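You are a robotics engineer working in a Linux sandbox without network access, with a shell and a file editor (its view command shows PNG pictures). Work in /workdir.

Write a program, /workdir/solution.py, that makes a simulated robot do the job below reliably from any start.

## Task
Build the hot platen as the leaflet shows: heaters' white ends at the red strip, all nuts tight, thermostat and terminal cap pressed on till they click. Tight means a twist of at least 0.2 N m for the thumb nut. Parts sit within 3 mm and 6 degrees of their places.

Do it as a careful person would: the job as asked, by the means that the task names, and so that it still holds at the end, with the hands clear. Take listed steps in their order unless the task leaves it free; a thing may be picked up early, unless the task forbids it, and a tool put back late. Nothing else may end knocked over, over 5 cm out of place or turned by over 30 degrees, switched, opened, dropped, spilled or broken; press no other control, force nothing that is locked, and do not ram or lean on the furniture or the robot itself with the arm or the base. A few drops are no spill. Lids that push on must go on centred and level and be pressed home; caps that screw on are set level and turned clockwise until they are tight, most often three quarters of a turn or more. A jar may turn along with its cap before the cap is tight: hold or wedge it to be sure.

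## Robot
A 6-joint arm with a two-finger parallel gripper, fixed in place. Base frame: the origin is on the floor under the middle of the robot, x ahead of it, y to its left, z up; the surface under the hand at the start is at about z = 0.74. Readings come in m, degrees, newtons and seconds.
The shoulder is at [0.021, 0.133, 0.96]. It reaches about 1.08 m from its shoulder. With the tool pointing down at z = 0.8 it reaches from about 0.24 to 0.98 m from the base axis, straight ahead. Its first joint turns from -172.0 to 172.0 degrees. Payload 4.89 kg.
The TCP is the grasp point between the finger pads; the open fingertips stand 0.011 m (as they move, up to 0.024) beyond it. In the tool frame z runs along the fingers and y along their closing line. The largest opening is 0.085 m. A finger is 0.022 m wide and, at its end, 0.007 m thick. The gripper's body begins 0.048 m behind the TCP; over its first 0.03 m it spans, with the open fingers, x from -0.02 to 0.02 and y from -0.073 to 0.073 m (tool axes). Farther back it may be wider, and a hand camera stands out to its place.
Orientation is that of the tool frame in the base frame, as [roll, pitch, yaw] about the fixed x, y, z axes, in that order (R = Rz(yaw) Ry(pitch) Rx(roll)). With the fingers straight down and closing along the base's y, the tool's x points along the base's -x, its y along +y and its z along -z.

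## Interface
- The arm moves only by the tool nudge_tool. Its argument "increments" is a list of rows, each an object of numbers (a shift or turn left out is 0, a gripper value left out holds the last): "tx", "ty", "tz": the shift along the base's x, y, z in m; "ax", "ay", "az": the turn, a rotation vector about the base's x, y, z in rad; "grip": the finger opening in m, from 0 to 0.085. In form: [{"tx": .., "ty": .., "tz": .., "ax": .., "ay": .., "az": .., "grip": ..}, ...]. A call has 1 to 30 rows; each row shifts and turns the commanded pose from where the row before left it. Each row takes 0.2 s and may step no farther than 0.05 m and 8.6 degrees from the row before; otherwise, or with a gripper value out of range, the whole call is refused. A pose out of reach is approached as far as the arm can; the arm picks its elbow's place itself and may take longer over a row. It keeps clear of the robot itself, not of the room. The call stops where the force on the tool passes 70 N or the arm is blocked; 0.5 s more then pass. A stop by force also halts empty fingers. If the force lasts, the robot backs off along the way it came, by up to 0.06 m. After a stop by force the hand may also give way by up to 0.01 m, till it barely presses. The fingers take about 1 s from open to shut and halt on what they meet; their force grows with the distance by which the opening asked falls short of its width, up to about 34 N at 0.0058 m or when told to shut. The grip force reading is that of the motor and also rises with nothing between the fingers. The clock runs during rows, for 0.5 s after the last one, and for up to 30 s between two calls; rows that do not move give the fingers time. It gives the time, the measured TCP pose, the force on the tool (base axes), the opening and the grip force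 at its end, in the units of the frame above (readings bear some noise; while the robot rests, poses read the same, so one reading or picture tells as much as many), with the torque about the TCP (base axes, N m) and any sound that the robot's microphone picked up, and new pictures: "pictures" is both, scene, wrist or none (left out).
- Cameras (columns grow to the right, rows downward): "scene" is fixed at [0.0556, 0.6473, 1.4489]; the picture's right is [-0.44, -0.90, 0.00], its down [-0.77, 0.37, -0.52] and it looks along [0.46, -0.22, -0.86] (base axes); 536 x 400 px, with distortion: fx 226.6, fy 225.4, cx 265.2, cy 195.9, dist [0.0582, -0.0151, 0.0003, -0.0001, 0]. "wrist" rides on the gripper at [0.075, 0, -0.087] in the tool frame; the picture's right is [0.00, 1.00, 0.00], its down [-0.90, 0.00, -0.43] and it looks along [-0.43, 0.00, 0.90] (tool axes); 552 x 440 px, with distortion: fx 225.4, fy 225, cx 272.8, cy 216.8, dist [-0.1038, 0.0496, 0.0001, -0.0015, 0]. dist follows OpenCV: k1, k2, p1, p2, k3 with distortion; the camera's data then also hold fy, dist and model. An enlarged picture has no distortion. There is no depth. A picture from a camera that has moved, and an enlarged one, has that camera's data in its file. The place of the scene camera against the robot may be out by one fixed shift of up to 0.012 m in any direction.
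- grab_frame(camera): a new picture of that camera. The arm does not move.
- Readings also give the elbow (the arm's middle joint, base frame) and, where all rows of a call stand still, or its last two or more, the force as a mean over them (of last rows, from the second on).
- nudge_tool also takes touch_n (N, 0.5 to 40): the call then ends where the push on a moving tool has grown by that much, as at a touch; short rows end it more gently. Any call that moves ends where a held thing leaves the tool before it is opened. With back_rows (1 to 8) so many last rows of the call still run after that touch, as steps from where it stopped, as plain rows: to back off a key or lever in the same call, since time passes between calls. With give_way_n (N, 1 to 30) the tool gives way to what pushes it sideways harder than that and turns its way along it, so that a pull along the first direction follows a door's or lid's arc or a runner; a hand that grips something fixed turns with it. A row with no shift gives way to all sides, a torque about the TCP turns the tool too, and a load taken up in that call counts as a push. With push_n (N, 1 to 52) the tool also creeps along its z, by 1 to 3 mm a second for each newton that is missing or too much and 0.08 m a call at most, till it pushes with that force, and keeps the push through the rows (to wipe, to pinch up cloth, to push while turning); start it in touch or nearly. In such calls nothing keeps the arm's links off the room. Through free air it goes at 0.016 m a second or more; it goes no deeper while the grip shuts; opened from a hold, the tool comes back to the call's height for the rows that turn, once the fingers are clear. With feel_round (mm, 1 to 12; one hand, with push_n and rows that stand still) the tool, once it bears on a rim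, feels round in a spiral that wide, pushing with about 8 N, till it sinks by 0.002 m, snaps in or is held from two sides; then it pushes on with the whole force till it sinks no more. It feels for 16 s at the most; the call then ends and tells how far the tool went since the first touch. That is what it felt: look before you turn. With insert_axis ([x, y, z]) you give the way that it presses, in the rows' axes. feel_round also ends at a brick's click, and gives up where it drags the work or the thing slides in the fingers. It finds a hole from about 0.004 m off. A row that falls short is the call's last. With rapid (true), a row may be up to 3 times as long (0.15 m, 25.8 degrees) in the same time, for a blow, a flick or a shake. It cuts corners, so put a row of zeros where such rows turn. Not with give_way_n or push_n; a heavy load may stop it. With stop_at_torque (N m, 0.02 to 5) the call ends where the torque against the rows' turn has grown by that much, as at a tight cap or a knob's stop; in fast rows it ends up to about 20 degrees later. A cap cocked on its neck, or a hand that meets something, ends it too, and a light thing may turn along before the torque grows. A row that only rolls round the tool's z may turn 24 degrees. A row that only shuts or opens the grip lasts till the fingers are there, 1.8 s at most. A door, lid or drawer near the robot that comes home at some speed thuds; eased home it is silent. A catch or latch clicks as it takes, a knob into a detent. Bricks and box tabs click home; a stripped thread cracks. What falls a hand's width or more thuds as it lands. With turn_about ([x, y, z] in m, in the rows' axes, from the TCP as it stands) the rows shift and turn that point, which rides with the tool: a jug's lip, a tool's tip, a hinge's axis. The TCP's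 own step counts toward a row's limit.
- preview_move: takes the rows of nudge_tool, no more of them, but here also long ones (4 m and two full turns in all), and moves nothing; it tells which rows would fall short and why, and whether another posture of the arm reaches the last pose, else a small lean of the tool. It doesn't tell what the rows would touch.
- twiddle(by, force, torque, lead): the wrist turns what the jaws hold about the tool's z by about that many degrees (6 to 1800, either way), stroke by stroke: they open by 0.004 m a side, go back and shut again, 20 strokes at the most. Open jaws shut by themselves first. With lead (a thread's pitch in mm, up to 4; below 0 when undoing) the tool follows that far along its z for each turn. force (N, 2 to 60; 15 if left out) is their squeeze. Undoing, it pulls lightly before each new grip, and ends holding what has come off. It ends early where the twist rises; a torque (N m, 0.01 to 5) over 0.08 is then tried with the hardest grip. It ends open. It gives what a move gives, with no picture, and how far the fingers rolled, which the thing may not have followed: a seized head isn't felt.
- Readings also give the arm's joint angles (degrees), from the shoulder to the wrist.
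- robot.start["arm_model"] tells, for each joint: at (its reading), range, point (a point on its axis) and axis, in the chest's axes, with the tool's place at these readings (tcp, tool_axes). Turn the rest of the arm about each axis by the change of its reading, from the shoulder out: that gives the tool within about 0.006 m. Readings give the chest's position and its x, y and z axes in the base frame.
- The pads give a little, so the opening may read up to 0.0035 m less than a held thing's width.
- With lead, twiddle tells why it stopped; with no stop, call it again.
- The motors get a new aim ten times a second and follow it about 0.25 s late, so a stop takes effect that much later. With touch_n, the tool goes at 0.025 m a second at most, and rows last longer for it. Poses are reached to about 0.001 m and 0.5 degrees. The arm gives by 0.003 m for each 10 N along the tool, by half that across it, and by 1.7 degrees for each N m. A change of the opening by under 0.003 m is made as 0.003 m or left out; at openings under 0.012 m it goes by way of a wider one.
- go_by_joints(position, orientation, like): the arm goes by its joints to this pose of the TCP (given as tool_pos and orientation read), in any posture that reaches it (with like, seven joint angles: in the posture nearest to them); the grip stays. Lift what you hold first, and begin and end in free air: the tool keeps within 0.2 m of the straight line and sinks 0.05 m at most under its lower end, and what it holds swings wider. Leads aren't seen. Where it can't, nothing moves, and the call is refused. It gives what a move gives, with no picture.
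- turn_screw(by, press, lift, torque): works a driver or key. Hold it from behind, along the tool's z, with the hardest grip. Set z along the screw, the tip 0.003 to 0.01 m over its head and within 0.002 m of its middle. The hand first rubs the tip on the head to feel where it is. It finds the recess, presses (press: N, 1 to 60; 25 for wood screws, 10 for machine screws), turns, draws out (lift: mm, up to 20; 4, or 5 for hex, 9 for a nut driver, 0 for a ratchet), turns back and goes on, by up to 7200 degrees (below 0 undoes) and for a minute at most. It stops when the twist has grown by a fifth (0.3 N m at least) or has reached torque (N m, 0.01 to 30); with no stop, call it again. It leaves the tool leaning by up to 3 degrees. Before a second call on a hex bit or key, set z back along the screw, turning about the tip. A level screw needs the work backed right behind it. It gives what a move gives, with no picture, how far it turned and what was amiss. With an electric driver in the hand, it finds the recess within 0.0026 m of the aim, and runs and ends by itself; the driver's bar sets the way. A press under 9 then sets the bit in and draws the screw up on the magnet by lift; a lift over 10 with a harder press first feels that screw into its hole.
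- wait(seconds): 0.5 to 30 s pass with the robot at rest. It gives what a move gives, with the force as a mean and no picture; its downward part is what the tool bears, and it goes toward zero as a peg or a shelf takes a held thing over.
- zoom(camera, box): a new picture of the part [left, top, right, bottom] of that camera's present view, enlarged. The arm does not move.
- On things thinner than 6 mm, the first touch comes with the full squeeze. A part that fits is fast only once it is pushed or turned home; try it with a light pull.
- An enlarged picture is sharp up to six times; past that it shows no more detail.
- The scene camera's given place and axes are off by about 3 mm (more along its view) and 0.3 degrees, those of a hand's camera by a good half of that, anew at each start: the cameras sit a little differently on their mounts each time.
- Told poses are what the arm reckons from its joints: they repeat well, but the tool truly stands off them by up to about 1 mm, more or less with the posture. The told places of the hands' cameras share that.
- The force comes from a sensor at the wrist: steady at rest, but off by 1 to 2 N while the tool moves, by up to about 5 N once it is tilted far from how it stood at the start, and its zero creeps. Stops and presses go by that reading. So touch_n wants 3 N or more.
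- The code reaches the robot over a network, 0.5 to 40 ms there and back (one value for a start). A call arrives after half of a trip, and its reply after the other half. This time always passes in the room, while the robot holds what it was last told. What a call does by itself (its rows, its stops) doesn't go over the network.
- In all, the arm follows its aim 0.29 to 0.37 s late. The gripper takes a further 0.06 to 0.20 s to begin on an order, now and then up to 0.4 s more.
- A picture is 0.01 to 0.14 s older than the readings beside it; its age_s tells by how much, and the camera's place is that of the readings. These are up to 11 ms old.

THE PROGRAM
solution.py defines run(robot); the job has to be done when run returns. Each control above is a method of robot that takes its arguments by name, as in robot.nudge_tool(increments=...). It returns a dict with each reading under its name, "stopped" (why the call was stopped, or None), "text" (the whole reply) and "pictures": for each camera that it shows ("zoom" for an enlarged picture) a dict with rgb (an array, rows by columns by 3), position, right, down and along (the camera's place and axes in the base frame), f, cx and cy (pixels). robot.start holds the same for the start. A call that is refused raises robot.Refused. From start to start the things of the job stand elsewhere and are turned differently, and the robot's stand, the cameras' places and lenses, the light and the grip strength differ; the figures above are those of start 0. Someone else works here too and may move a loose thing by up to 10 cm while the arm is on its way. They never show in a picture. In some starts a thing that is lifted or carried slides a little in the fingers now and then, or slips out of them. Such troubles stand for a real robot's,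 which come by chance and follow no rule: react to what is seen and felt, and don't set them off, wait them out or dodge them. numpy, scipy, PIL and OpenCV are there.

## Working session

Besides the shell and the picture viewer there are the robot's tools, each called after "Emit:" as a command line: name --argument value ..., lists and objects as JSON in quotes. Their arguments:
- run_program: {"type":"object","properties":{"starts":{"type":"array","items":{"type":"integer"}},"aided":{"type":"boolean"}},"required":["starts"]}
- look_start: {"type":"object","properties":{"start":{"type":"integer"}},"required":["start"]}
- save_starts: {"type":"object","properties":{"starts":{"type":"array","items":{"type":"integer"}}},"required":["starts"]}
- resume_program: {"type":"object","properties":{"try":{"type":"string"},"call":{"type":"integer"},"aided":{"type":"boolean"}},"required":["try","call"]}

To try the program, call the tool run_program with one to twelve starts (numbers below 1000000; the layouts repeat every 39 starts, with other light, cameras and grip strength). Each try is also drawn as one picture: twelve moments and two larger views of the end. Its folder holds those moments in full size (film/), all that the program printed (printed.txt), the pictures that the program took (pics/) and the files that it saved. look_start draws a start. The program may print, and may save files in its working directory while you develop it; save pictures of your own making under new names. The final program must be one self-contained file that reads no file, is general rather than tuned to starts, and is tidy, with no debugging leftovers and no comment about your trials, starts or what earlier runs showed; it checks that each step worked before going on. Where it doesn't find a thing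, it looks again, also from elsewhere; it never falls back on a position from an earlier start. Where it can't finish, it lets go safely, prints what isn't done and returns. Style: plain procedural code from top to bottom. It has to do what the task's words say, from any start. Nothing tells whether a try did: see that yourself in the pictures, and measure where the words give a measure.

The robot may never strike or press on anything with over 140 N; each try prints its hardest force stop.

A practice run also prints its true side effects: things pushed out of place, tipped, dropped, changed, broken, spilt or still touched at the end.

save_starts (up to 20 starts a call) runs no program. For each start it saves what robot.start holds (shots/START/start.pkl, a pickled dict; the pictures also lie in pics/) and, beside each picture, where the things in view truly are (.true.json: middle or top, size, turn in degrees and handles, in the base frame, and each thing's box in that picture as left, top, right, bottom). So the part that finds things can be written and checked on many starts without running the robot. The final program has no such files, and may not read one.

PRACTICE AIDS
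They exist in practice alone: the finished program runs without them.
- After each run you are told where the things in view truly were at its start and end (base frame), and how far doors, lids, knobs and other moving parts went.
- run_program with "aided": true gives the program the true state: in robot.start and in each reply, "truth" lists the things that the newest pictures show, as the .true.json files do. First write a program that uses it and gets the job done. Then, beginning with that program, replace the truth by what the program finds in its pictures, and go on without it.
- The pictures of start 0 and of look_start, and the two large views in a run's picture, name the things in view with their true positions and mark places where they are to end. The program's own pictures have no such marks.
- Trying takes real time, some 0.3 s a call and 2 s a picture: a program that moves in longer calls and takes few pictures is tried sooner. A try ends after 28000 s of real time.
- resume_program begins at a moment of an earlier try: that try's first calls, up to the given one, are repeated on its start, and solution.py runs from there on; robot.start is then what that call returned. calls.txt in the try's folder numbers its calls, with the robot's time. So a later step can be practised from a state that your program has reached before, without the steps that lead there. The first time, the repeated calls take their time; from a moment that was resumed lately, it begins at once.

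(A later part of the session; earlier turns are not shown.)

```bash
cd /workdir && ls -la . src && wc -l src/*
```

```text
.:
total 112
drwxr-xr-x  7 agent agent  4096 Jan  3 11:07 .
drwxr-xr-x 22 root  root   4096 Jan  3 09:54 ..
-rw-r--r--  1 agent agent  2311 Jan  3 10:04 ba0.py
-rw-r--r--  1 agent agent  1496 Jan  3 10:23 exp1.py
-rw-r--r--  1 agent agent  4509 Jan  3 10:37 exp2.py
-rw-r--r--  1 agent agent  1739 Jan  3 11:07 exp3.py
-rw-r--r--  1 agent agent  2115 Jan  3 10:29 exp_head.py
-rw-r--r--  1 agent agent  1246 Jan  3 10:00 geo.py
-rw-r--r--  1 agent agent  1946 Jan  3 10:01 lib0.py
-rw-r--r--  1 agent agent  3222 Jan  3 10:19 meas.py
-rw-r--r--  1 agent agent  2341 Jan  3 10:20 meas2.py
-rw-r--r--  1 agent agent   549 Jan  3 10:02 mont.py
-rw-r--r--  1 agent agent   176 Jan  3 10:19 mount1.npy
-rw-r--r--  1 agent agent  2905 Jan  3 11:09 off.py
drwxr-xr-x  2 agent agent  4096 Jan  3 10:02 pics
drwxr-xr-x 26 agent agent  4096 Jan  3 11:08 runs
drwxr-xr-x 62 agent agent  4096 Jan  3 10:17 shots
-rw-r--r--  1 agent agent 21452 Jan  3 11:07 solution.py
drwxr-xr-x  2 agent agent  4096 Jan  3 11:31 src
drwxr-xr-x  3 agent agent  4096 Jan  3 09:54 start0

src:
total 72
drwxr-xr-x 2 agent agent 4096 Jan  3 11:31 .
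drwxr-xr-x 7 agent agent 4096 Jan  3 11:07 ..
-rw-r--r-- 1 agent agent 1524 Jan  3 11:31 a_head.py
-rw-r--r-- 1 agent agent 7151 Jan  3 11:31 b_shapes.py
-rw-r--r-- 1 agent agent 7426 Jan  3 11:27 c_fit.py
-rw-r--r-- 1 agent agent  848 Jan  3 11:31 d_view.py
-rw-r--r-- 1 agent agent 5493 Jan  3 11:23 e_find.py
-rw-r--r-- 1 agent agent 6483 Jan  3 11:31 f_arm.py
-rw-r--r-- 1 agent agent 8809 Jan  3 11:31 g_look.py
-rw-r--r-- 1 agent agent 8198 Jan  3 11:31 h_plan.py
   64 src/a_head.py
  148 src/b_shapes.py
  149 src/c_fit.py
   21 src/d_view.py
  115 src/e_find.py
  157 src/f_arm.py
  185 src/g_look.py
  151 src/h_plan.py
  990 total
```

```bash
cd /workdir && cat src/a_head.py src/b_shapes.py
```

```text
"""Builds the hot platen: heaters, thermostat, sensor, bars, blocks, spacers, cover, nuts, cap."""
import cv2
import numpy as np
from scipy import ndimage
from scipy.spatial.transform import Rotation

MM = 0.001
TABLE = 0.74
UP = np.array([0.0, 0.0, 1.0])
STATE = {}


# ---------------------------------------------------------------- poses (4 x 4 matrices)

def pose(position=(0, 0, 0), turn=None):
    matrix = np.eye(4)
    matrix[:3, 3] = position
    if turn is not None:
        matrix[:3, :3] = turn
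    return matrix


def spin(axis, degrees):
    return Rotation.from_euler(axis, degrees, degrees=True).as_matrix()


def twist(six):
    """The pose of a shift (first three) and a rotation vector (last three)."""
    return pose(six[:3], cv2.Rodrigues(np.array(six[3:6], float))[0])


def inverse(matrix):
    return pose(-matrix[:3, :3].T @ matrix[:3, 3], matrix[:3, :3].T)


def carry(matrix, points):
    return np.asarray(points, float) @ matrix[:3, :3].T + matrix[:3, 3]


def shifted(matrix, shift):
    return pose(matrix[:3, 3] + shift, matrix[:3, :3])


def heading(vector):
    return np.degrees(np.arctan2(vector[1], vector[0]))


def towards(degrees):
    return np.array([np.cos(np.radians(degrees)), np.sin(np.radians(degrees)), 0])


def unit(vector):
    return vector / np.linalg.norm(vector)


def angle_between(a, b):
    return np.degrees(np.arccos(np.clip(unit(a) @ unit(b), -1, 1)))


def apart(a, b):
    """The level distance between two points."""
    return np.linalg.norm((a - b)[:2])


# ---------------------------------------------------------------- shapes of the parts (given in mm)

def ring(radius, z, x=0, y=0):
    turn = np.linspace(0, 2 * np.pi, 48, endpoint=False)
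    return np.stack([x + radius * np.cos(turn), y + radius * np.sin(turn), np.full(48, z)], 1) * MM


def barrel(radius, low, high, fillet=0, x=0, y=0):
    """An upright cylinder whose top edge is rounded."""
    top = [ring(radius - fillet * (1 - np.cos(a)), high - fillet * (1 - np.sin(a)), x, y)
           for a in np.linspace(0, np.pi / 2, 4 if fillet else 1)]
    return np.vstack([ring(radius, low, x, y)] + top)


def cuboid(xs, ys, zs):
    return np.array([(x, y, z) for x in xs for y in ys for z in zs], float) * MM


def rod(radius, start, end):
    """A cylinder along x."""
    return barrel(radius, start, end) @ spin("y", 90).T


STANDING, LYING, UPSIDE_DOWN = (0, 50), (50, 130), (130, 181)
# Weights of red, green and blue by which the inside of a shape is higher than the outside.
BRIGHT, DARK, WARM, LEAFY = (0.7, 0.3, 0), (-0.5, -0.5, 0), (1, 0, -1), (0, 1, -1)
REDDER, GREENER, COOL = (1, -0.5, -0.5), (-0.5, 1, -0.5), (-1, 0.5, 0.5)
# Tints: the logs of red/green and blue/green, less those of the table.
RED, GREEN, TEAL, BRASS, YELLOW = (1.1, -0.17), (-0.5, -0.52), (-0.37, -0.07), (0.37, -0.82), (0.2, -1.1)
STEEL, WHITE, COPPER, PALE_GREEN, WOOD = (0.18, -0.15), (0.15, -0.11), (0.6, -0.6), (0.06, -0.39), (0.35, -0.46)


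def shape(points, colour, tilts=(0, 181), above=-1):
    """A convex outline that shows at these tilts of its part and above that height; colour None takes any edge."""
    return {"points": points, "colour": colour, "tilts": tilts, "above": above * MM}


def holed_slab(half_width, top, colour):
    holes = [shape(ring(3.9, top, x=x), tuple(-c for c in colour), STANDING) for x in (-72, 72)]
    return holes + [shape(cuboid((-80.8, 80.8), (-half_width, half_width), (top,)), colour, STANDING),
                    shape(cuboid((-80.8, 80.8), (half_width,), (0, top)), colour, LYING)]


def moved_up(shapes, height):
    return [dict(s, points=s["points"] + UP * height * MM) for s in shapes]


STUDS = [(-72, 52), (72, -52), (72, 52), (-72, -52)]
SOCKET, POST, TERMINAL = (0, -20), (0, 20), (0, 55)

# A part's origin is the middle of its foot, with z up. The base's y points to the red strip, the cover's y to its
# terminal. A heater's origin is its middle, and its x points to the white end.
SHAPES = {
    "base": [shape(cuboid((-84.5, 84.5), (-74.7, 74.7), (16,)), BRIGHT),
             shape(cuboid((-57.6, 57.6), (68.8, 73.8), (16, 23)), REDDER),
             shape(barrel(7.4, 16, 28, 0, *SOCKET), WARM), shape(ring(3.3, 28, *SOCKET), DARK)]
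    + [shape(barrel(3, 29, 78, 0.7, x, y), None, above=32) for x, y in STUDS],
    "heater": [shape(rod(6.2, -64.7, 64.7), STEEL, above=-9), shape(rod(6.2, 49, 64.7), BRIGHT, above=-9)],
    "thermostat": [shape(barrel(8, 7, 18.2, 1.8), REDDER), shape(barrel(7, 0, 7), None, (50, 181))],
    "sensor": [shape(barrel(6.5, 11, 29, 1.6), GREENER), shape(barrel(3, 0, 11), None, (50, 181))],
    "bar": holed_slab(8.9, 10, WARM),
    "block": holed_slab(18.9, 12, LEAFY),
    "spacer": [shape(ring(8, 14), BRIGHT, STANDING), shape(ring(3.5, 14), DARK, STANDING),
               shape(barrel(8, 0, 14), WARM)],
    "cover": [shape(cuboid((-89.8, 89.8), (-79.9, 79.9), (27,)), BRIGHT), shape(barrel(16.8, 27, 55, 1.9), COOL),
              shape(barrel(6.7, 32, 40, 0.8, *TERMINAL), WARM)] + [shape(ring(3.9, 27, x, y), DARK) for x, y in STUDS],
    "nut": [shape(barrel(12.7, 5, 15), WARM), shape(ring(3.3, 15), DARK, STANDING),
            shape(ring(3.3, 0), DARK, UPSIDE_DOWN), shape(barrel(7, 0, 5), None, (50, 181))],
    "cap": [shape(barrel(11.9, 0, 18, 2.7), DARK)],
}
ROUND = ("thermostat", "sensor", "spacer", "nut", "cap")
LONG = ("heater", "bar", "block")

# The patch by which a part is spotted: its tint, how far that may be off, its middle, its half length and width.
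PATCHES = {
    "base": (RED, 0.55, (0, 71.3, 20), (57, 3)),
    "heater": (STEEL, 0.12, (0, 0, 0), (63, 5)),
    "thermostat": (RED, 0.55, (0, 0, 13), (7, 7)),
    "sensor": (GREEN, 0.4, (0, 0, 20), (6, 6)),
    "bar": (COPPER, 0.17, (0, 0, 5), (79, 8)),
    "block": (PALE_GREEN, 0.15, (0, 0, 6), (79, 18)),
    "spacer": (WHITE, 0.11, (0, 0, 7), (7, 7)),
    "cover": (TEAL, 0.2, (0, 0, 43), (16, 16)),
    "nut": (BRASS, 0.25, (0, 0, 10), (11, 11)),
    "cap": (WHITE, 0.2, (0, 0, 9), (11, 11)),
}

# Each part's width between the fingers and the height of its grip point.
GRIPS = {"heater": (12.3, 1), "thermostat": (15.8, 13), "sensor": (12.8, 22), "bar": (18, 7), "block": (38, 8),
         "spacer": (15.6, 8), "cover": (34, 40), "nut": (25, 11), "cap": (23.8, 10)}

# The leaflet's steps in their order, with the seats on the base (x, y, z, turn).
SEATS = {
    "heater": [(x, 0, 22.2, 90) for x in (-17.6, 17.6, -46.8, 46.8)],
    "thermostat": [(*POST, 26, 0)],
    "sensor": [(*SOCKET, 17, 0)],
    "bar": [(0, y, 28.6, 0) for y in (52, -52)],
    "block": [(0, y, 38.8, 0) for y in (52, -52)],
    "spacer": [(x, y, 51, 0) for x, y in STUDS],
    "cover": [(0, 0, 41, 0)],
    "nut": [(x, y, 68, 0) for x, y in STUDS],
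    "cap": [(*TERMINAL, 73, 0)],
}
# How far over its seat a part first meets what it goes on to, and below what height it has found its way.
ENTRIES = {"heater": (10, 12), "thermostat": (7, 4), "sensor": (11, 2), "bar": (50, 2), "block": (40, 2),
           "spacer": (28, 2), "cover": (13, 2), "nut": (11, 7.5), "cap": (9, 6)}
CLICKING = ("thermostat", "cap")

# What the hand has to keep clear of on the bare base.
BASE_SOLIDS = ([cuboid((-85, 85), (-75, 75), (16,)), ring(7.4, 28, *SOCKET), ring(8, 26, *POST), ring(3, 32, *POST)]
               + [cuboid((-58, 58), (31 * side, 74 * side), (25,)) for side in (-1, 1)]
               + [ring(6, 79, x, y) for x, y in STUDS])


def width_of(kind):
    return GRIPS[kind][0] * MM


def points_of(kind):
    return np.vstack([s["points"] for s in SHAPES[kind]])


def patch_middle(kind):
    return np.array(PATCHES[kind][2]) * MM


def tilt_of(place):
    return angle_between(place[:3, 2], UP)


def finger_reach(opening):
    """How far the fingertips stand beyond the TCP."""
    return np.interp(opening, [0, 0.016, 0.03, 0.04, 0.05, 0.07, 0.085], [24.2, 24.4, 24, 22.9, 21.3, 16.5, 11.1]) * MM


def hand_pieces(opening):
    """Convex pieces that cover the fingers, their links and the gripper's body, in the tool frame."""
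    half, tip = opening / 2 / MM, finger_reach(opening) / MM
    pieces = [cuboid((-20, 20), (-45, 45), (-75, -47))]
    for side in (np.array([1, 1, 1]), np.array([1, -1, 1])):
        pieces.append(cuboid((-11, 11), (half + 0.3, half + 7.5), (tip - 38, tip)) * side)
        pieces.append(np.vstack([cuboid((-8, 8), (half + 5, half + 12), (tip - 3,)),
                                 cuboid((-8, 8), (half + 5, half + 17), (tip - 15, tip - 40))]) * side)
        pieces.append(np.vstack([cuboid((-19, 19), (half + 2, half + 19), (tip - 32,)),
                                 cuboid((-19, 19), (min(half + 2, 8), half + 40), (-47,))]) * side)
    return pieces
```

```bash
cd /workdir && cat src/c_fit.py src/d_view.py src/e_find.py
```

```text
# ---------------------------------------------------------------- pictures and model fits

def camera_pose(view):
    return view["told"] @ twist(STATE["mount_error"])


def project(view, points, camera=None):
    local = carry(inverse(camera_pose(view) if camera is None else camera), points)
    return view["centre"] + view["f"] * local[..., :2] / np.maximum(local[..., 2:], 0.005)


def on_level(view, pixels, height):
    """Where the rays through these pixels meet the level plane at that height."""
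    camera = camera_pose(view)
    flat = (np.asarray(pixels, float) - view["centre"]) / view["f"]
    rays = np.concatenate([flat, np.ones(flat.shape[:-1] + (1,))], -1) @ camera[:3, :3].T
    return camera[:3, 3] + rays * (height - camera[2, 3]) / np.minimum(rays[..., 2:], -0.05)


def pixels_per_metre(view, point):
    return view["f"] / max(carry(inverse(camera_pose(view)), point)[2], 0.02)


def sample(image, pixels):
    grid = np.asarray(pixels, np.float32).reshape(len(pixels), -1, 2)
    values = cv2.remap(image, grid, None, cv2.INTER_LINEAR, borderMode=cv2.BORDER_REPLICATE)
    return values.reshape(np.shape(pixels)[:-1] + image.shape[2:])


def in_sight(view, pixels):
    """Which pixels lie in the picture and are not behind the hand."""
    height, width = view["clear"].shape
    u, v = np.round(pixels[..., 0]).astype(int), np.round(pixels[..., 1]).astype(int)
    inside = (u >= 1) & (u < width - 1) & (v >= 1) & (v < height - 1)
    return inside & view["clear"][np.clip(v, 0, height - 1), np.clip(u, 0, width - 1)]


def outline(view, place, points):
    """Evenly spread model points on the outline of a convex shape, with the outward normals in the picture."""
    flat = project(view, carry(place, points))
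    order = cv2.convexHull(flat.astype(np.float32), returnPoints=False)[:, 0]
    order = np.append(order, order[0])
    steps = np.diff(flat[order], axis=0)
    lengths = np.maximum(np.linalg.norm(steps, axis=1), 1e-6)
    run = np.append(0, np.cumsum(lengths))
    count = int(np.clip(run[-1] / 3, 12, 120))
    at = (np.arange(count) + 0.5) * run[-1] / count
    side = np.searchsorted(run, at) - 1
    share = ((at - run[side]) / lengths[side])[:, None]
    found = points[order[side]] * (1 - share) + points[order[side + 1]] * share
    normals = steps[side][:, ::-1] * [1, -1] / lengths[side, None]
    return found, normals


def log_colours(image):
    """Logs of red/green, blue/green and green."""
    logs = np.log(image + 8)
    return np.stack([logs[..., 0] - logs[..., 1], logs[..., 2] - logs[..., 1], logs[..., 1]], -1)


def edge_strength(profiles, colour):
    """How much each step along these outward profiles looks like leaving a shape of that colour."""
    def slope(values):
        return ndimage.gaussian_filter1d(values, 1.2, axis=1, order=1, mode="nearest")

    if colour is None:
        return np.linalg.norm(slope(profiles), axis=2)
    if len(colour) == 3:
        return -slope(profiles) @ np.array(colour, float)
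    unlike = np.linalg.norm(log_colours(profiles)[..., :2] - STATE["table_tint"] - colour, axis=2)
    return 60 * slope(np.minimum(unlike / np.linalg.norm(colour), 1.2)) + 0.2 * np.linalg.norm(slope(profiles), axis=2)


def find_edges(view, place, shape, reach):
    """Looks across a shape's outline, reach metres either way, for the edge that the shape should make."""
    points, normals = outline(view, place, shape["points"])
    pixels = project(view, carry(place, points))
    seen = in_sight(view, pixels) & (points[:, 2] > shape["above"])
    points, normals, pixels = points[seen], normals[seen], pixels[seen]
    if not len(points):
        return None
    scale = pixels_per_metre(view, carry(place, points.mean(0)))
    half = max(reach * scale, 2.0)
    step = max(half / 8, 0.5)
    offsets = np.arange(-np.ceil(half / step) - 3, np.ceil(half / step) + 4) * step
    across = pixels[:, None] + offsets[None, :, None] * normals[:, None]
    along = normals[:, None, ::-1] * [1, -1]
    profile = sum(sample(view["image"], across + k * along) for k in (-1, 0, 1)) / 3
    strength = edge_strength(profile, shape["colour"]) * max(3.0, 3.0 / step)
    strength[~in_sight(view, across)] = 0
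    peak = (strength[:, 1:-1] >= strength[:, :-2]) & (strength[:, 1:-1] > strength[:, 2:])
    merit = np.where(peak, np.sqrt(np.maximum(strength[:, 1:-1], 0)), 0) * np.exp(-0.5 * (offsets[1:-1] / half) ** 2)
    best = np.argmax(merit, axis=1) + 1
    rows = np.arange(len(best))
    left, mid, right = strength[rows, best - 1], strength[rows, best], strength[rows, best + 1]
    fine = np.clip(0.5 * (left - right) / np.minimum(left - 2 * mid + right, -1e-6), -1, 1)
    targets = pixels + (offsets[best] + fine * step)[:, None] * normals
    weights = np.where(merit[rows, best - 1] > 0, np.clip((mid - 3) / 10, 0, 1), 0)
    return {"view": view, "points": points, "normals": normals, "targets": targets, "weights": weights, "scale": scale}


def edge_errors(edges, place, mount_error):
    """How far each found edge lies from the model's, in pixels."""
    cameras = {id(e["view"]): e["view"]["told"] @ twist(mount_error) for e in edges}
    return np.concatenate([
        np.sum((project(e["view"], carry(place, e["points"]), cameras[id(e["view"])]) - e["targets"]) * e["normals"], 1)
        for e in edges])


def fit(views, shapes, guess, freedom, reaches=(3, 1.5, 0.7, 0.5), calibrate=False):
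    """Moves a model from a guessed pose onto the edges in the pictures.

    freedom gives the likely error of the guess in the model's axes (three shifts in mm, three turns in degrees),
    reaches the width of each round's search in mm. With calibrate, the camera's mount is fitted too.
    Returns the pose and the share of the outlines that the pictures bear out.
    """
    spread = np.maximum(np.r_[np.array(freedom[:3]) * MM, np.radians(freedom[3:])], 1e-7)
    state = np.zeros(6)
    if calibrate:
        spread = np.r_[spread, [3 * MM] * 3, np.radians([0.3] * 3)]
        state = np.r_[state, STATE["mount_error"]]
    shapes = [s for s in shapes if s["tilts"][0] <= tilt_of(guess) < s["tilts"][1]]
    score = 0.0
    for reach in reaches:
        place = guess @ twist(state)
        edges = [find_edges(view, place, shape, reach * MM) for view in views for shape in shapes]
        edges = [e for e in edges if e]
        if not edges:
            return guess, 0.0
        weights = np.concatenate([e["weights"] for e in edges])
        scales = np.concatenate([np.full(len(e["weights"]), e["scale"]) for e in edges])
        slack = np.maximum(0.35 * reach * MM * scales, 0.6)

        def errors_at(x):
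            return edge_errors(edges, guess @ twist(x), x[6:] if calibrate else STATE["mount_error"])

        errors = errors_at(state)
        slopes = np.stack([(errors_at(state + 1e-5 * unit) - errors) / 1e-5 for unit in np.eye(len(state))], 1)
        for _ in range(4):
            trust = weights / (1 + (errors / slack) ** 2) ** 2 / (2 * slack) ** 2
            normal = slopes.T @ (slopes * trust[:, None]) + np.diag(spread ** -2)
            state = state - np.linalg.solve(normal, slopes.T @ (trust * errors) + state / spread ** 2)
            errors = errors_at(state)
        if calibrate:
            STATE["mount_error"] = state[6:].copy()
        score = np.sum(weights * (np.abs(errors) < np.maximum(0.4 * MM * scales, 0.9))) / max(len(weights), 30)
    return guess @ twist(state), score


def told_pose(picture):
    axes = np.stack([picture["right"], picture["down"], picture["along"]], 1)
    return pose(picture["position"], Rotation.from_matrix(axes).as_matrix())


def make_view(picture):
    return {"told": told_pose(picture), "f": picture["f"], "centre": np.array([picture["cx"], picture["cy"]]),
            "image": picture["rgb"].astype(np.float32)}


def make_wrist_view(picture, opening):
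    """A view that also holds the tool's pose and the pixels that the hand leaves clear."""
    view = make_view(picture)
    view["tool"] = view["told"] @ inverse(STATE["mount"])
    hand = np.zeros(picture["rgb"].shape[:2], np.uint8)
    for piece in hand_pieces(opening):
        cv2.fillConvexPoly(hand, cv2.convexHull(project(view, carry(view["tool"], piece)).astype(np.int32)), 1)
    view["clear"] = hand == 0
    return view


# ---------------------------------------------------------------- spotting parts

CELL = 0.002


def bluest_colour(view):
    colours = log_colours(cv2.blur(view["image"], (5, 5)))[view["clear"]]
    blue = colours[:, 1] - colours[:, 0]
    return np.median(colours[(blue > np.percentile(blue, 75)) & (colours[:, 2] > np.log(60))], axis=0)


def grid_round(point, half):
    steps = np.arange(-half, half, CELL)
    return np.stack(np.meshgrid(point[0] + steps, point[1] + steps, [TABLE + 0.008]), -1)[:, :, 0]


def top_view(view, point, half=0.2):
    """The picture laid on the table round a point, in colours against the table's."""
    spots = grid_round(point, half)
    pixels = project(view, spots)
    smooth = cv2.GaussianBlur(view["image"], (0, 0), 0.4 * CELL * pixels_per_metre(view, point))
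    colours = log_colours(sample(smooth, pixels))
    tint = colours[..., :2] - STATE["table_tint"]
    seen = in_sight(view, pixels)
    bare = seen & (np.linalg.norm(tint, axis=2) < 0.09)
    shade = colours[..., 2] - np.median(colours[..., 2][bare if bare.sum() > 200 else ...])
    return {"view": view, "spots": spots, "tint": tint, "shade": shade, "seen": seen, "bare": bare & (shade > -0.6)}


def likeness(tints, tint, tolerance):
    return np.clip(2.5 - 2 * np.linalg.norm(tints - tint, axis=-1) / tolerance, 0, 1)


def stencil(half_length, half_width, angle, gap, band):
    """An even weight over the cells that lie between gap and gap + band outside a patch (mm, degrees)."""
    size = int((half_length + half_width / 3 + gap + band) * MM / CELL) + 1
    x, y = np.meshgrid(*[np.arange(-size, size + 1) * CELL / MM] * 2)
    along, across = np.abs(np.tensordot(spin("z", -angle)[:2, :2], [x, y], 1))
    outside = np.maximum(along - half_length, across - half_width)
    if half_length == half_width:
        outside = np.hypot(x, y) - half_width
    cells = ((outside > gap) & (outside <= gap + band)).astype(np.float32)
    return cells / cells.sum()


def patches(top, kind):
    """Places in a top view whose colour and size are a part's, the best first: (strength, spot, heading)."""
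    tint, tolerance, _, size = PATCHES[kind]
    alike = (likeness(top["tint"], tint, tolerance) * top["seen"]).astype(np.float32)
    if kind == "cap":
        alike *= np.clip(-4 * top["shade"] - 1.6, 0, 1)
    angles = [0] if size[0] == size[1] else np.arange(0, 180, 4)
    answers = []
    for angle in angles:
        inside = cv2.filter2D(alike, -1, stencil(*size, angle, -20, 20), borderType=cv2.BORDER_CONSTANT)
        around = cv2.filter2D(alike, -1, stencil(*size, angle, 5, 7), borderType=cv2.BORDER_CONSTANT)
        answers.append(inside - 1.5 * around)
    best, turns = np.max(answers, axis=0), np.argmax(answers, axis=0)
    found = []
    while best.max() > 0.3 and len(found) < 6:
        cell = np.unravel_index(np.argmax(best), best.shape)
        spot, angle = top["spots"][cell], angles[turns[cell]]
        local = np.abs((top["spots"] - spot) @ spin("z", angle)) / MM
        near = (local[..., 0] < size[0] + 6) & (local[..., 1] < size[1] + 6)
        if len(angles) == 1:
            spot = np.average(top["spots"][near], axis=0, weights=alike[near])
        found.append((best[cell], spot, angle))
        best[near] = 0
    return found


def bare_share(top, spot, kind):
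    """How much of a spot's surroundings is bare table; next to none round a drawing on the leaflet."""
    distance = np.linalg.norm(top["spots"] - spot, axis=2)
    inner, outer = (0.02, 0.04) if kind in ROUND else (0.04, 0.13)
    around = (distance > inner) & (distance < outer) & top["seen"]
    return np.sum(top["bare"] & around) / max(around.sum(), 1)


def cover_heading(view, knob):
    """The heading of the cover's x, told by its brass terminal and the yellow sign opposite."""
    smooth = cv2.blur(view["image"], (3, 3))
    support = 0
    for tint, radii, depth in ((BRASS, (49, 55, 61), -6), (YELLOW, (-42, -50, -58), -16)):
        pixels = project(view, np.stack([ring(radius, depth) for radius in radii]) + knob)
        tints = log_colours(sample(smooth, pixels))[..., :2] - STATE["table_tint"]
        support += np.sum(likeness(tints, tint, 0.22) * in_sight(view, pixels), axis=0)
    return heading(ring(1, 0)[np.argmax(ndimage.gaussian_filter1d(support, 1, mode="wrap"))]) - 90


def identify(views, kind, middle, angle):
    """Tries the ways in which a part can rest with its patch at middle. Returns the best pose and its score."""
    if kind == "cover":
        angle = cover_heading(views[0], middle)
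    turns = [spin("z", angle)]
    if kind in ("base", "heater"):
        turns.append(spin("z", angle + 180))
    elif kind in LONG:
        turns.append(spin("xz", [90, angle]))
    elif kind in ROUND:
        turns += [spin("x", 180)] + [spin("yz", [90, lie]) for lie in range(0, 360, 30)]
    reaches = {"cover": (12, 8, 5), "base": (9, 6), "block": (6,), "bar": (5,)}.get(kind, ()) + (4, 2.5, 1.5, 0.7)
    best = None, 0.0
    for number, turn in enumerate(turns):
        sway = 6 if kind == "heater" or number > 1 else 1
        freedom = (4, 4, 4, 15 if number > 1 else 1, sway, 0 if kind in ROUND else 4)
        guess = pose(middle - turn @ patch_middle(kind), turn)
        place, score = fit(views, SHAPES[kind], guess, freedom, reaches)
        if number and kind not in ("base", "heater"):
            score -= 0.05
        if score > best[1]:
            best = place, score
        if score > 0.92:
            break
    return best
```

```bash
cd /workdir && cat src/f_arm.py src/g_look.py
```

```text
# ---------------------------------------------------------------- the arm and the hand's camera

def take_in(reply):
    """Keeps the readings of a reply and hands it on."""
    STATE["tool"] = pose(reply["tool_pos"], spin("xyz", reply["orientation"]))
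    STATE["opening"] = reply["gripper_width"]
    STATE["clicked"] |= any(sound in str(reply.get("heard")) for sound in ("snap", "click"))
    return reply


def call(name, **arguments):
    """Runs a control that ends where it likes. Returns why it stopped."""
    reply = take_in(getattr(STATE["robot"], name)(**arguments))
    STATE["aim"] = STATE["tool"]
    return reply["stopped"] or ""


def radius_of(point):
    return np.linalg.norm((point - STATE["shoulder"])[:2])


def bearing_of(point):
    return heading(point - STATE["shoulder"])


def wrist_for(position, down):
    """For a TCP and its z: the way from the first wrist joint to the second, that joint's height, the spare reach."""
    wrist = position - 0.242 * down - STATE["shoulder"]
    plane = spin("z", heading(wrist) - np.degrees(np.arcsin(min(0.1333 / np.linalg.norm(wrist[:2]), 1))))
    outward = unit(np.cross(down, plane[:, 1]))
    first = wrist - 0.0997 * outward
    return outward, first[2] + STATE["shoulder"][2], 0.817 - np.linalg.norm((first @ plane)[[0, 2]])


def last_joint(tool):
    outward = wrist_for(tool[:3, 3], tool[:3, 2])[0]
    return np.degrees(np.arctan2(np.cross(tool[:3, 0], outward) @ tool[:3, 2], -outward @ tool[:3, 0]))


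def with_last_joint(position, down, degrees):
    outward = wrist_for(position, down)[0]
    x = np.sin(np.radians(degrees)) * np.cross(outward, down) - np.cos(np.radians(degrees)) * outward
    return pose(position, np.stack([x, np.cross(down, x), down], 1))


def within_reach(tool):
    _, height, spare = wrist_for(tool[:3, 3], tool[:3, 2])
    return spare > 0.009 and height > TABLE + 0.11 and abs(last_joint(tool)) < 166


def drawn_in(tool):
    """The pose itself, or drawn towards the robot till the arm reaches it."""
    while wrist_for(tool[:3, 3], tool[:3, 2])[2] < 0.004 and radius_of(tool[:3, 3]) > 0.5:
        tool = shifted(tool, -0.003 * towards(bearing_of(tool[:3, 3])))
    return tool


def route(start, end):
    """The goals that lead to end without winding the last joint past its stop."""
    first, last = last_joint(start), last_joint(end)
    count = int(abs(last - first) // 60) + 1
    between = [(start * (1 - share) + end * share, first + (last - first) * share)
               for share in np.arange(1, count) / count]
    return [drawn_in(with_last_joint(mix[:3, 3], unit(mix[:3, 2]), joint)) for mix, joint in between] + [end]


def difference(start, end):
    """The shift and the turn, in the base's axes, that lead from one pose to another."""
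    return np.r_[end[:3, 3] - start[:3, 3], Rotation.from_matrix(end[:3, :3] @ start[:3, :3].T).as_rotvec()]


def changed(tool, change):
    return pose(tool[:3, 3] + change[:3], twist(change)[:3, :3] @ tool[:3, :3])


def rows_between(start, end, step):
    change = difference(start, end)
    count = int(max(np.linalg.norm(change[:3]) / step, np.degrees(np.linalg.norm(change[3:])) / 8.4)) + 1
    return [dict(zip(("tx", "ty", "tz", "ax", "ay", "az"), map(float, change / count))) for _ in range(count)]


def move(*goals, step=0.045, grip=None, **options):
    """Goes through the goals in straight lines. Returns why it stopped early, or an empty text."""
    rows, start = [], STATE["aim"]
    for goal in goals:
        for end in route(start, goal):
            rows += rows_between(start, end, step)
            start = end
    if grip is not None:
        rows[min(3, len(rows) - 1)]["grip"] = float(grip)
    for first in range(0, len(rows), 30):
        stopped = call("nudge_tool", increments=rows[first:first + 30], **options)
        if stopped:
            return stopped
    miss = difference(goals[-1], STATE["tool"])
    if np.linalg.norm(miss[:3]) > 4 * MM:
        return "fell short"
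    STATE["aim"] = changed(goals[-1], 0.3 * miss)
    return ""


def rise(height, **options):
    return move(drawn_in(shifted(STATE["aim"], height * UP)), step=0.02, **options)


def travel(goal, hanging=0.03, grip=None):
    """Goes to a goal by a height at which all that hangs below the TCP clears the platen."""
    start = STATE["aim"]
    height = TABLE + 0.108 + hanging
    goals = [shifted(end, max(height - end[2, 3], 0) * UP) for end in (start, goal)]
    return move(*map(drawn_in, goals + [goal]), grip=grip)


def settle(goal, points):
    """Corrects the arm's small misses till these points of the tool stand where the goal wants them."""
    for _ in range(4):
        if np.abs(carry(goal, points) - carry(STATE["tool"], points))[:, :2].max() < 0.3 * MM:
            return
        aim = changed(STATE["aim"], 0.6 * difference(STATE["tool"], goal))
        if move(shifted(aim, 0.003 * UP), aim):
            return


def push(newtons, **options):
    return call("nudge_tool", increments=[{}] * 3, push_n=newtons, insert_axis=[0, 0, -1], **options)


def set_grip(opening):
    take_in(STATE["robot"].nudge_tool(increments=[{"grip": float(opening)}]))


def tool_turn(yaw, lean=0):
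    """Fingers down with the camera looking towards yaw; lean tips the fingers that way."""
    return spin("yz", [-lean, yaw]) @ np.diag([-1.0, 1.0, -1.0])


def lens_pixels(points):
    """Where points show in the wrist camera's whole picture."""
    lens = STATE["lens"]
    local = carry(inverse(STATE["tool"] @ STATE["mount"] @ twist(STATE["mount_error"])), points)
    flat = np.clip(local[:, :2] / np.maximum(local[:, 2:], 0.005), -1.5, 1.5)
    squared = np.sum(flat ** 2, 1, keepdims=True)
    bent = flat * (1 + lens["dist"][0] * squared + lens["dist"][1] * squared ** 2)
    return bent * lens["f"] + [lens["cx"], lens["cy"]]


def look(points, margin):
    """A picture by the wrist camera, enlarged to these points and a margin round them."""
    size = np.array(STATE["lens"]["rgb"].shape[1::-1], float)
    corners = (np.reshape(points, (-1, 1, 3)) + cuboid(*[(-1, 1)] * 3) / MM * margin).reshape(-1, 3)
    pixels = np.clip(lens_pixels(corners), 0, size)
    span = size * np.clip(np.max(np.ptp(pixels, axis=0) / size), 1 / 6, 1)
    low = np.clip((pixels.min(0) + pixels.max(0) - span) / 2, 0, size - span)
    reply = STATE["robot"].zoom(camera="wrist", box=[int(round(edge)) for edge in (*low, *(low + span))])
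    return make_wrist_view(reply["pictures"]["zoom"], STATE["opening"])


# ---------------------------------------------------------------- looking for the base and the parts

def table_bearings(picture):
    """The bearings between which the fixed camera sees the blue table within reach."""
    view = make_view(picture)
    colours = log_colours(cv2.GaussianBlur(view["image"], (0, 0), 1.5))
    spots = on_level(view, np.stack(np.meshgrid(*map(np.arange, colours.shape[1::-1])), -1), TABLE) - STATE["shoulder"]
    radius = np.hypot(spots[..., 0], spots[..., 1])
    blue = colours[..., 1] - colours[..., 0]
    table = ndimage.binary_opening((radius > 0.5) & (radius < 1.1) & (blue > np.median(blue) + 0.15))
    if not table.any():
        return bearing_of(STATE["tool"][:3, 3]) + np.array([-50, 50])
    labels = ndimage.label(table)[0]
    sizes = np.bincount(labels.ravel(), table.ravel())
    tint = np.median(colours[labels == np.argmax(sizes)], axis=0)[:2]
    table &= (sizes[labels] > 0.15 * sizes.max()) & (np.linalg.norm(colours[..., :2] - tint, axis=2) < 0.07)
    return np.percentile(heading(spots[table].T), [1, 99])


def stand_over(point, height=0.31, slant=0, grip=0.085):
    """Puts the camera at that height, looking at a point from the side by slant degrees, short of the leaflet."""
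    yaw = bearing_of(point) + (90 if last_joint(STATE["tool"]) < 0 else -90)
    turn = tool_turn(yaw, -10)
    eye = STATE["shoulder"] + min(radius_of(point), 0.78) * towards(bearing_of(point))
    eye[2] = TABLE + height
    travel(pose(eye - height * np.tan(np.radians(slant)) * towards(yaw) - turn @ STATE["mount"][:3, 3], turn), grip=grip)


def overview(point, grip=0.085):
    stand_over(point, grip=grip)
    return look(carry(pose(point, spin("z", bearing_of(point))), cuboid((-180, 180), (-140, 140), (0,))), 0)


def survey(radii, spare):
    """Takes pictures of the whole table, along arcs of these radii that end spare degrees beyond its ends."""
    low, high = STATE["bearings"] + [-spare, spare]
    bearings = np.linspace(low, high, int((high - low) / 14) + 2)
    points, views = [], []
    for radius in radii:
        if abs(bearing_of(STATE["tool"][:3, 3]) - bearings[0]) > abs(high - low) / 2:
            bearings = bearings[::-1]
        for bearing in bearings:
            points.append(STATE["shoulder"] * [1, 1, 0] + radius * towards(bearing) + TABLE * UP)
            views.append(overview(points[-1]))
    STATE.setdefault("table_tint", np.median([bluest_colour(view)[:2] for view in views], axis=0))
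    STATE["survey"] = [top_view(view, point, 0.25) for view, point in zip(views, points)]


def seat_pose(seat):
    return STATE["base"] @ pose(np.array(seat[:3]) * MM, spin("z", seat[3]))


def free_seats(kind):
    return [seat for seat in SEATS[kind] if (kind, seat) not in STATE["placed"]]


def patch_point(top, spot, kind):
    """Follows the ray to a patch in a top view till it meets the platen or the table."""
    view = top["view"]
    pixel = project(view, spot)
    lift = max(patch_middle(kind)[2], 0.012)
    if kind != "base":
        ground = ground_round(spot)
        for height in np.arange(0.1, 0, -0.002):
            point = on_level(view, pixel, TABLE + height + min(lift, 0.012))
            if heights_at(ground, point[None])[0, 0] >= height:
                return point
    return on_level(view, pixel, TABLE + lift)


def built_in(kind, top, spot):
    """Whether a patch belongs to the base or to a part that is already in its seat."""
    if kind == "base":
        return False
    own = [carry(seat_pose(seat), patch_middle(other)) for other, seat in STATE["placed"] if other == kind]
    if kind == "nut":
        own += list(carry(STATE["base"], np.array([(*SOCKET, 25), (*TERMINAL, 77)]) * MM))
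    view = top["view"]
    return any(apart(on_level(view, project(view, spot), point[2]), point) < 0.012 for point in own)


def sightings(tops, kind):
    """The loose parts of a kind in these top views, the likeliest first: (middle, heading)."""
    marks = [(*patch, top) for top in tops for patch in patches(top, kind)]
    found = []
    for _, spot, angle, top in sorted(marks, key=lambda mark: -mark[0])[:24]:
        middle = patch_point(top, spot, kind)
        on_platen = kind != "base" and middle[2] > TABLE + 0.045 or "base" in STATE and apart(
            middle, STATE["base"][:3, 3]) < 0.1
        if any(apart(middle, other) < 0.015 for other, _ in found) or built_in(kind, top, spot):
            continue
        if (on_platen or bare_share(top, spot, kind) > 0.2) and identify([top["view"]], kind, middle, angle)[1] > 0.4:
            found.append((middle, angle))
    return found


def crossing(rays):
    """The point nearest to some lines, each given by two points."""
    across = [np.eye(3) - np.outer(unit(b - a), unit(b - a)) for a, b in rays]
    return np.linalg.solve(sum(across), sum(m @ a for m, (a, _) in zip(across, rays)))


def inspect(kind, point):
    """Looks for a part at and round a point, and measures it from two sides. Returns its pose and the top views."""
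    for _ in range(2):
        wide = top_view(overview(point), point)
        seen = sorted(sightings([wide], kind), key=lambda sighting: apart(sighting[0], point))
        if not seen or apart(seen[0][0], point) < 0.04:
            break
        point = seen[0][0]
    STATE["leads"] += [m for m, _ in seen[1:] if all(apart(m, lead) > 0.015 for lead in STATE["leads"])]
    for middle, angle in seen[:2]:
        stand_over(middle, 0.225, 19)
        extent = {"base": 0.1, "cover": 0.09}.get(kind, PATCHES[kind][3][0] * MM)
        close = top_view(look([middle + side * extent * towards(angle) for side in (-1, 1)],
                              0.09 if kind in ("base", "cover") else 0.035), point)
        eyes = [camera_pose(top["view"])[:3, 3] for top in (wide, close)]
        crossings = [crossing([(eyes[0], middle), (eyes[1], spot)]) for _, spot, _ in patches(close, kind)]
        crossings = sorted((c for c in crossings if np.linalg.norm(c - middle) < 0.03),
                           key=lambda c: np.linalg.norm(c - middle))
        views = [wide["view"], close["view"]]
        place, score = max((identify(views, kind, guess, angle) for guess in crossings[:1] + [middle]),
                           key=lambda result: result[1])
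        if score > 0.42:
            return place, [wide, close]
    return None


def search(kind):
    """Finds a loose part: where it was last seen, else on the platen, else by looking over the table again."""
    for radii, spare in (((0.6, 0.92), -3), ((0.48, 0.75, 1.0), 10), (None, None)):
        if "base" in STATE:
            STATE["leads"].append(STATE["base"][:3, 3])
        for _ in range(10):
            if not STATE["leads"]:
                break
            found = inspect(kind, STATE["leads"].pop(0))
            if found:
                return found
        if radii:
            survey(radii, spare)
            STATE["leads"] = [middle for middle, _ in sightings(STATE["survey"], kind)]
    return None


def calibrate():
    """Looks at the base from four sides, and fits its pose together with the camera's mount."""
    middle = carry(STATE["base"], [0, 0, 0.03])
    views = []
    for yaw, lean in ((90, 0), (0, -20), (0, 20), (-90, 0))[::1 if last_joint(STATE["tool"]) < 0 else -1]:
        turn = tool_turn(bearing_of(middle) + yaw, lean)
        sight = turn @ STATE["mount"][:3, :3] @ spin("x", 10)[:, 2]
        travel(pose(middle - 0.25 * sight - turn @ STATE["mount"][:3, 3], turn))
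        views.append(look(carry(STATE["base"], points_of("base")), 0.008))
    STATE["base"], score = fit(views, SHAPES["base"], STATE["base"], (5, 5, 1.5, 0.2, 0.2, 3), (7, 5, 3, 2, 1, 0.7, 0.5), True)
    return score > 0.45


def find_base():
    for _ in range(3):
        STATE.pop("base", None)
        STATE["mount_error"] = np.zeros(6)
        STATE["leads"] = [middle for middle, _ in sightings(STATE["survey"], "base")]
        found = search("base")
        if not found:
            return False
        STATE["base"] = found[0]
        if calibrate():
            return True
    return False


def track_base():
    """Measures the platen afresh from where the hand is, since it slides easily. Tells whether it was there."""
    closed = not free_seats("cover")
    shapes = moved_up(SHAPES["cover"], SEATS["cover"][0][2]) if closed else SHAPES["base"]
    view = look(carry(STATE["base"], np.vstack([s["points"] for s in shapes])), 0.004)
    place, score = max((fit([view], shapes, STATE["base"], freedom, reaches) for freedom, reaches in (
        ((1, 1, 0.2, 0, 0, 0.5), (1.5, 1, 0.7, 0.5)), ((4, 4, 0.2, 0, 0, 2), (4, 2.5, 1.5, 0.7, 0.5)),
        ((10, 10, 0.2, 0, 0, 6), (14, 10, 6, 4, 2, 1, 0.5)))), key=lambda result: result[1])
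    if score > 0.25:
        STATE["base"] = place
    return score > 0.25
```

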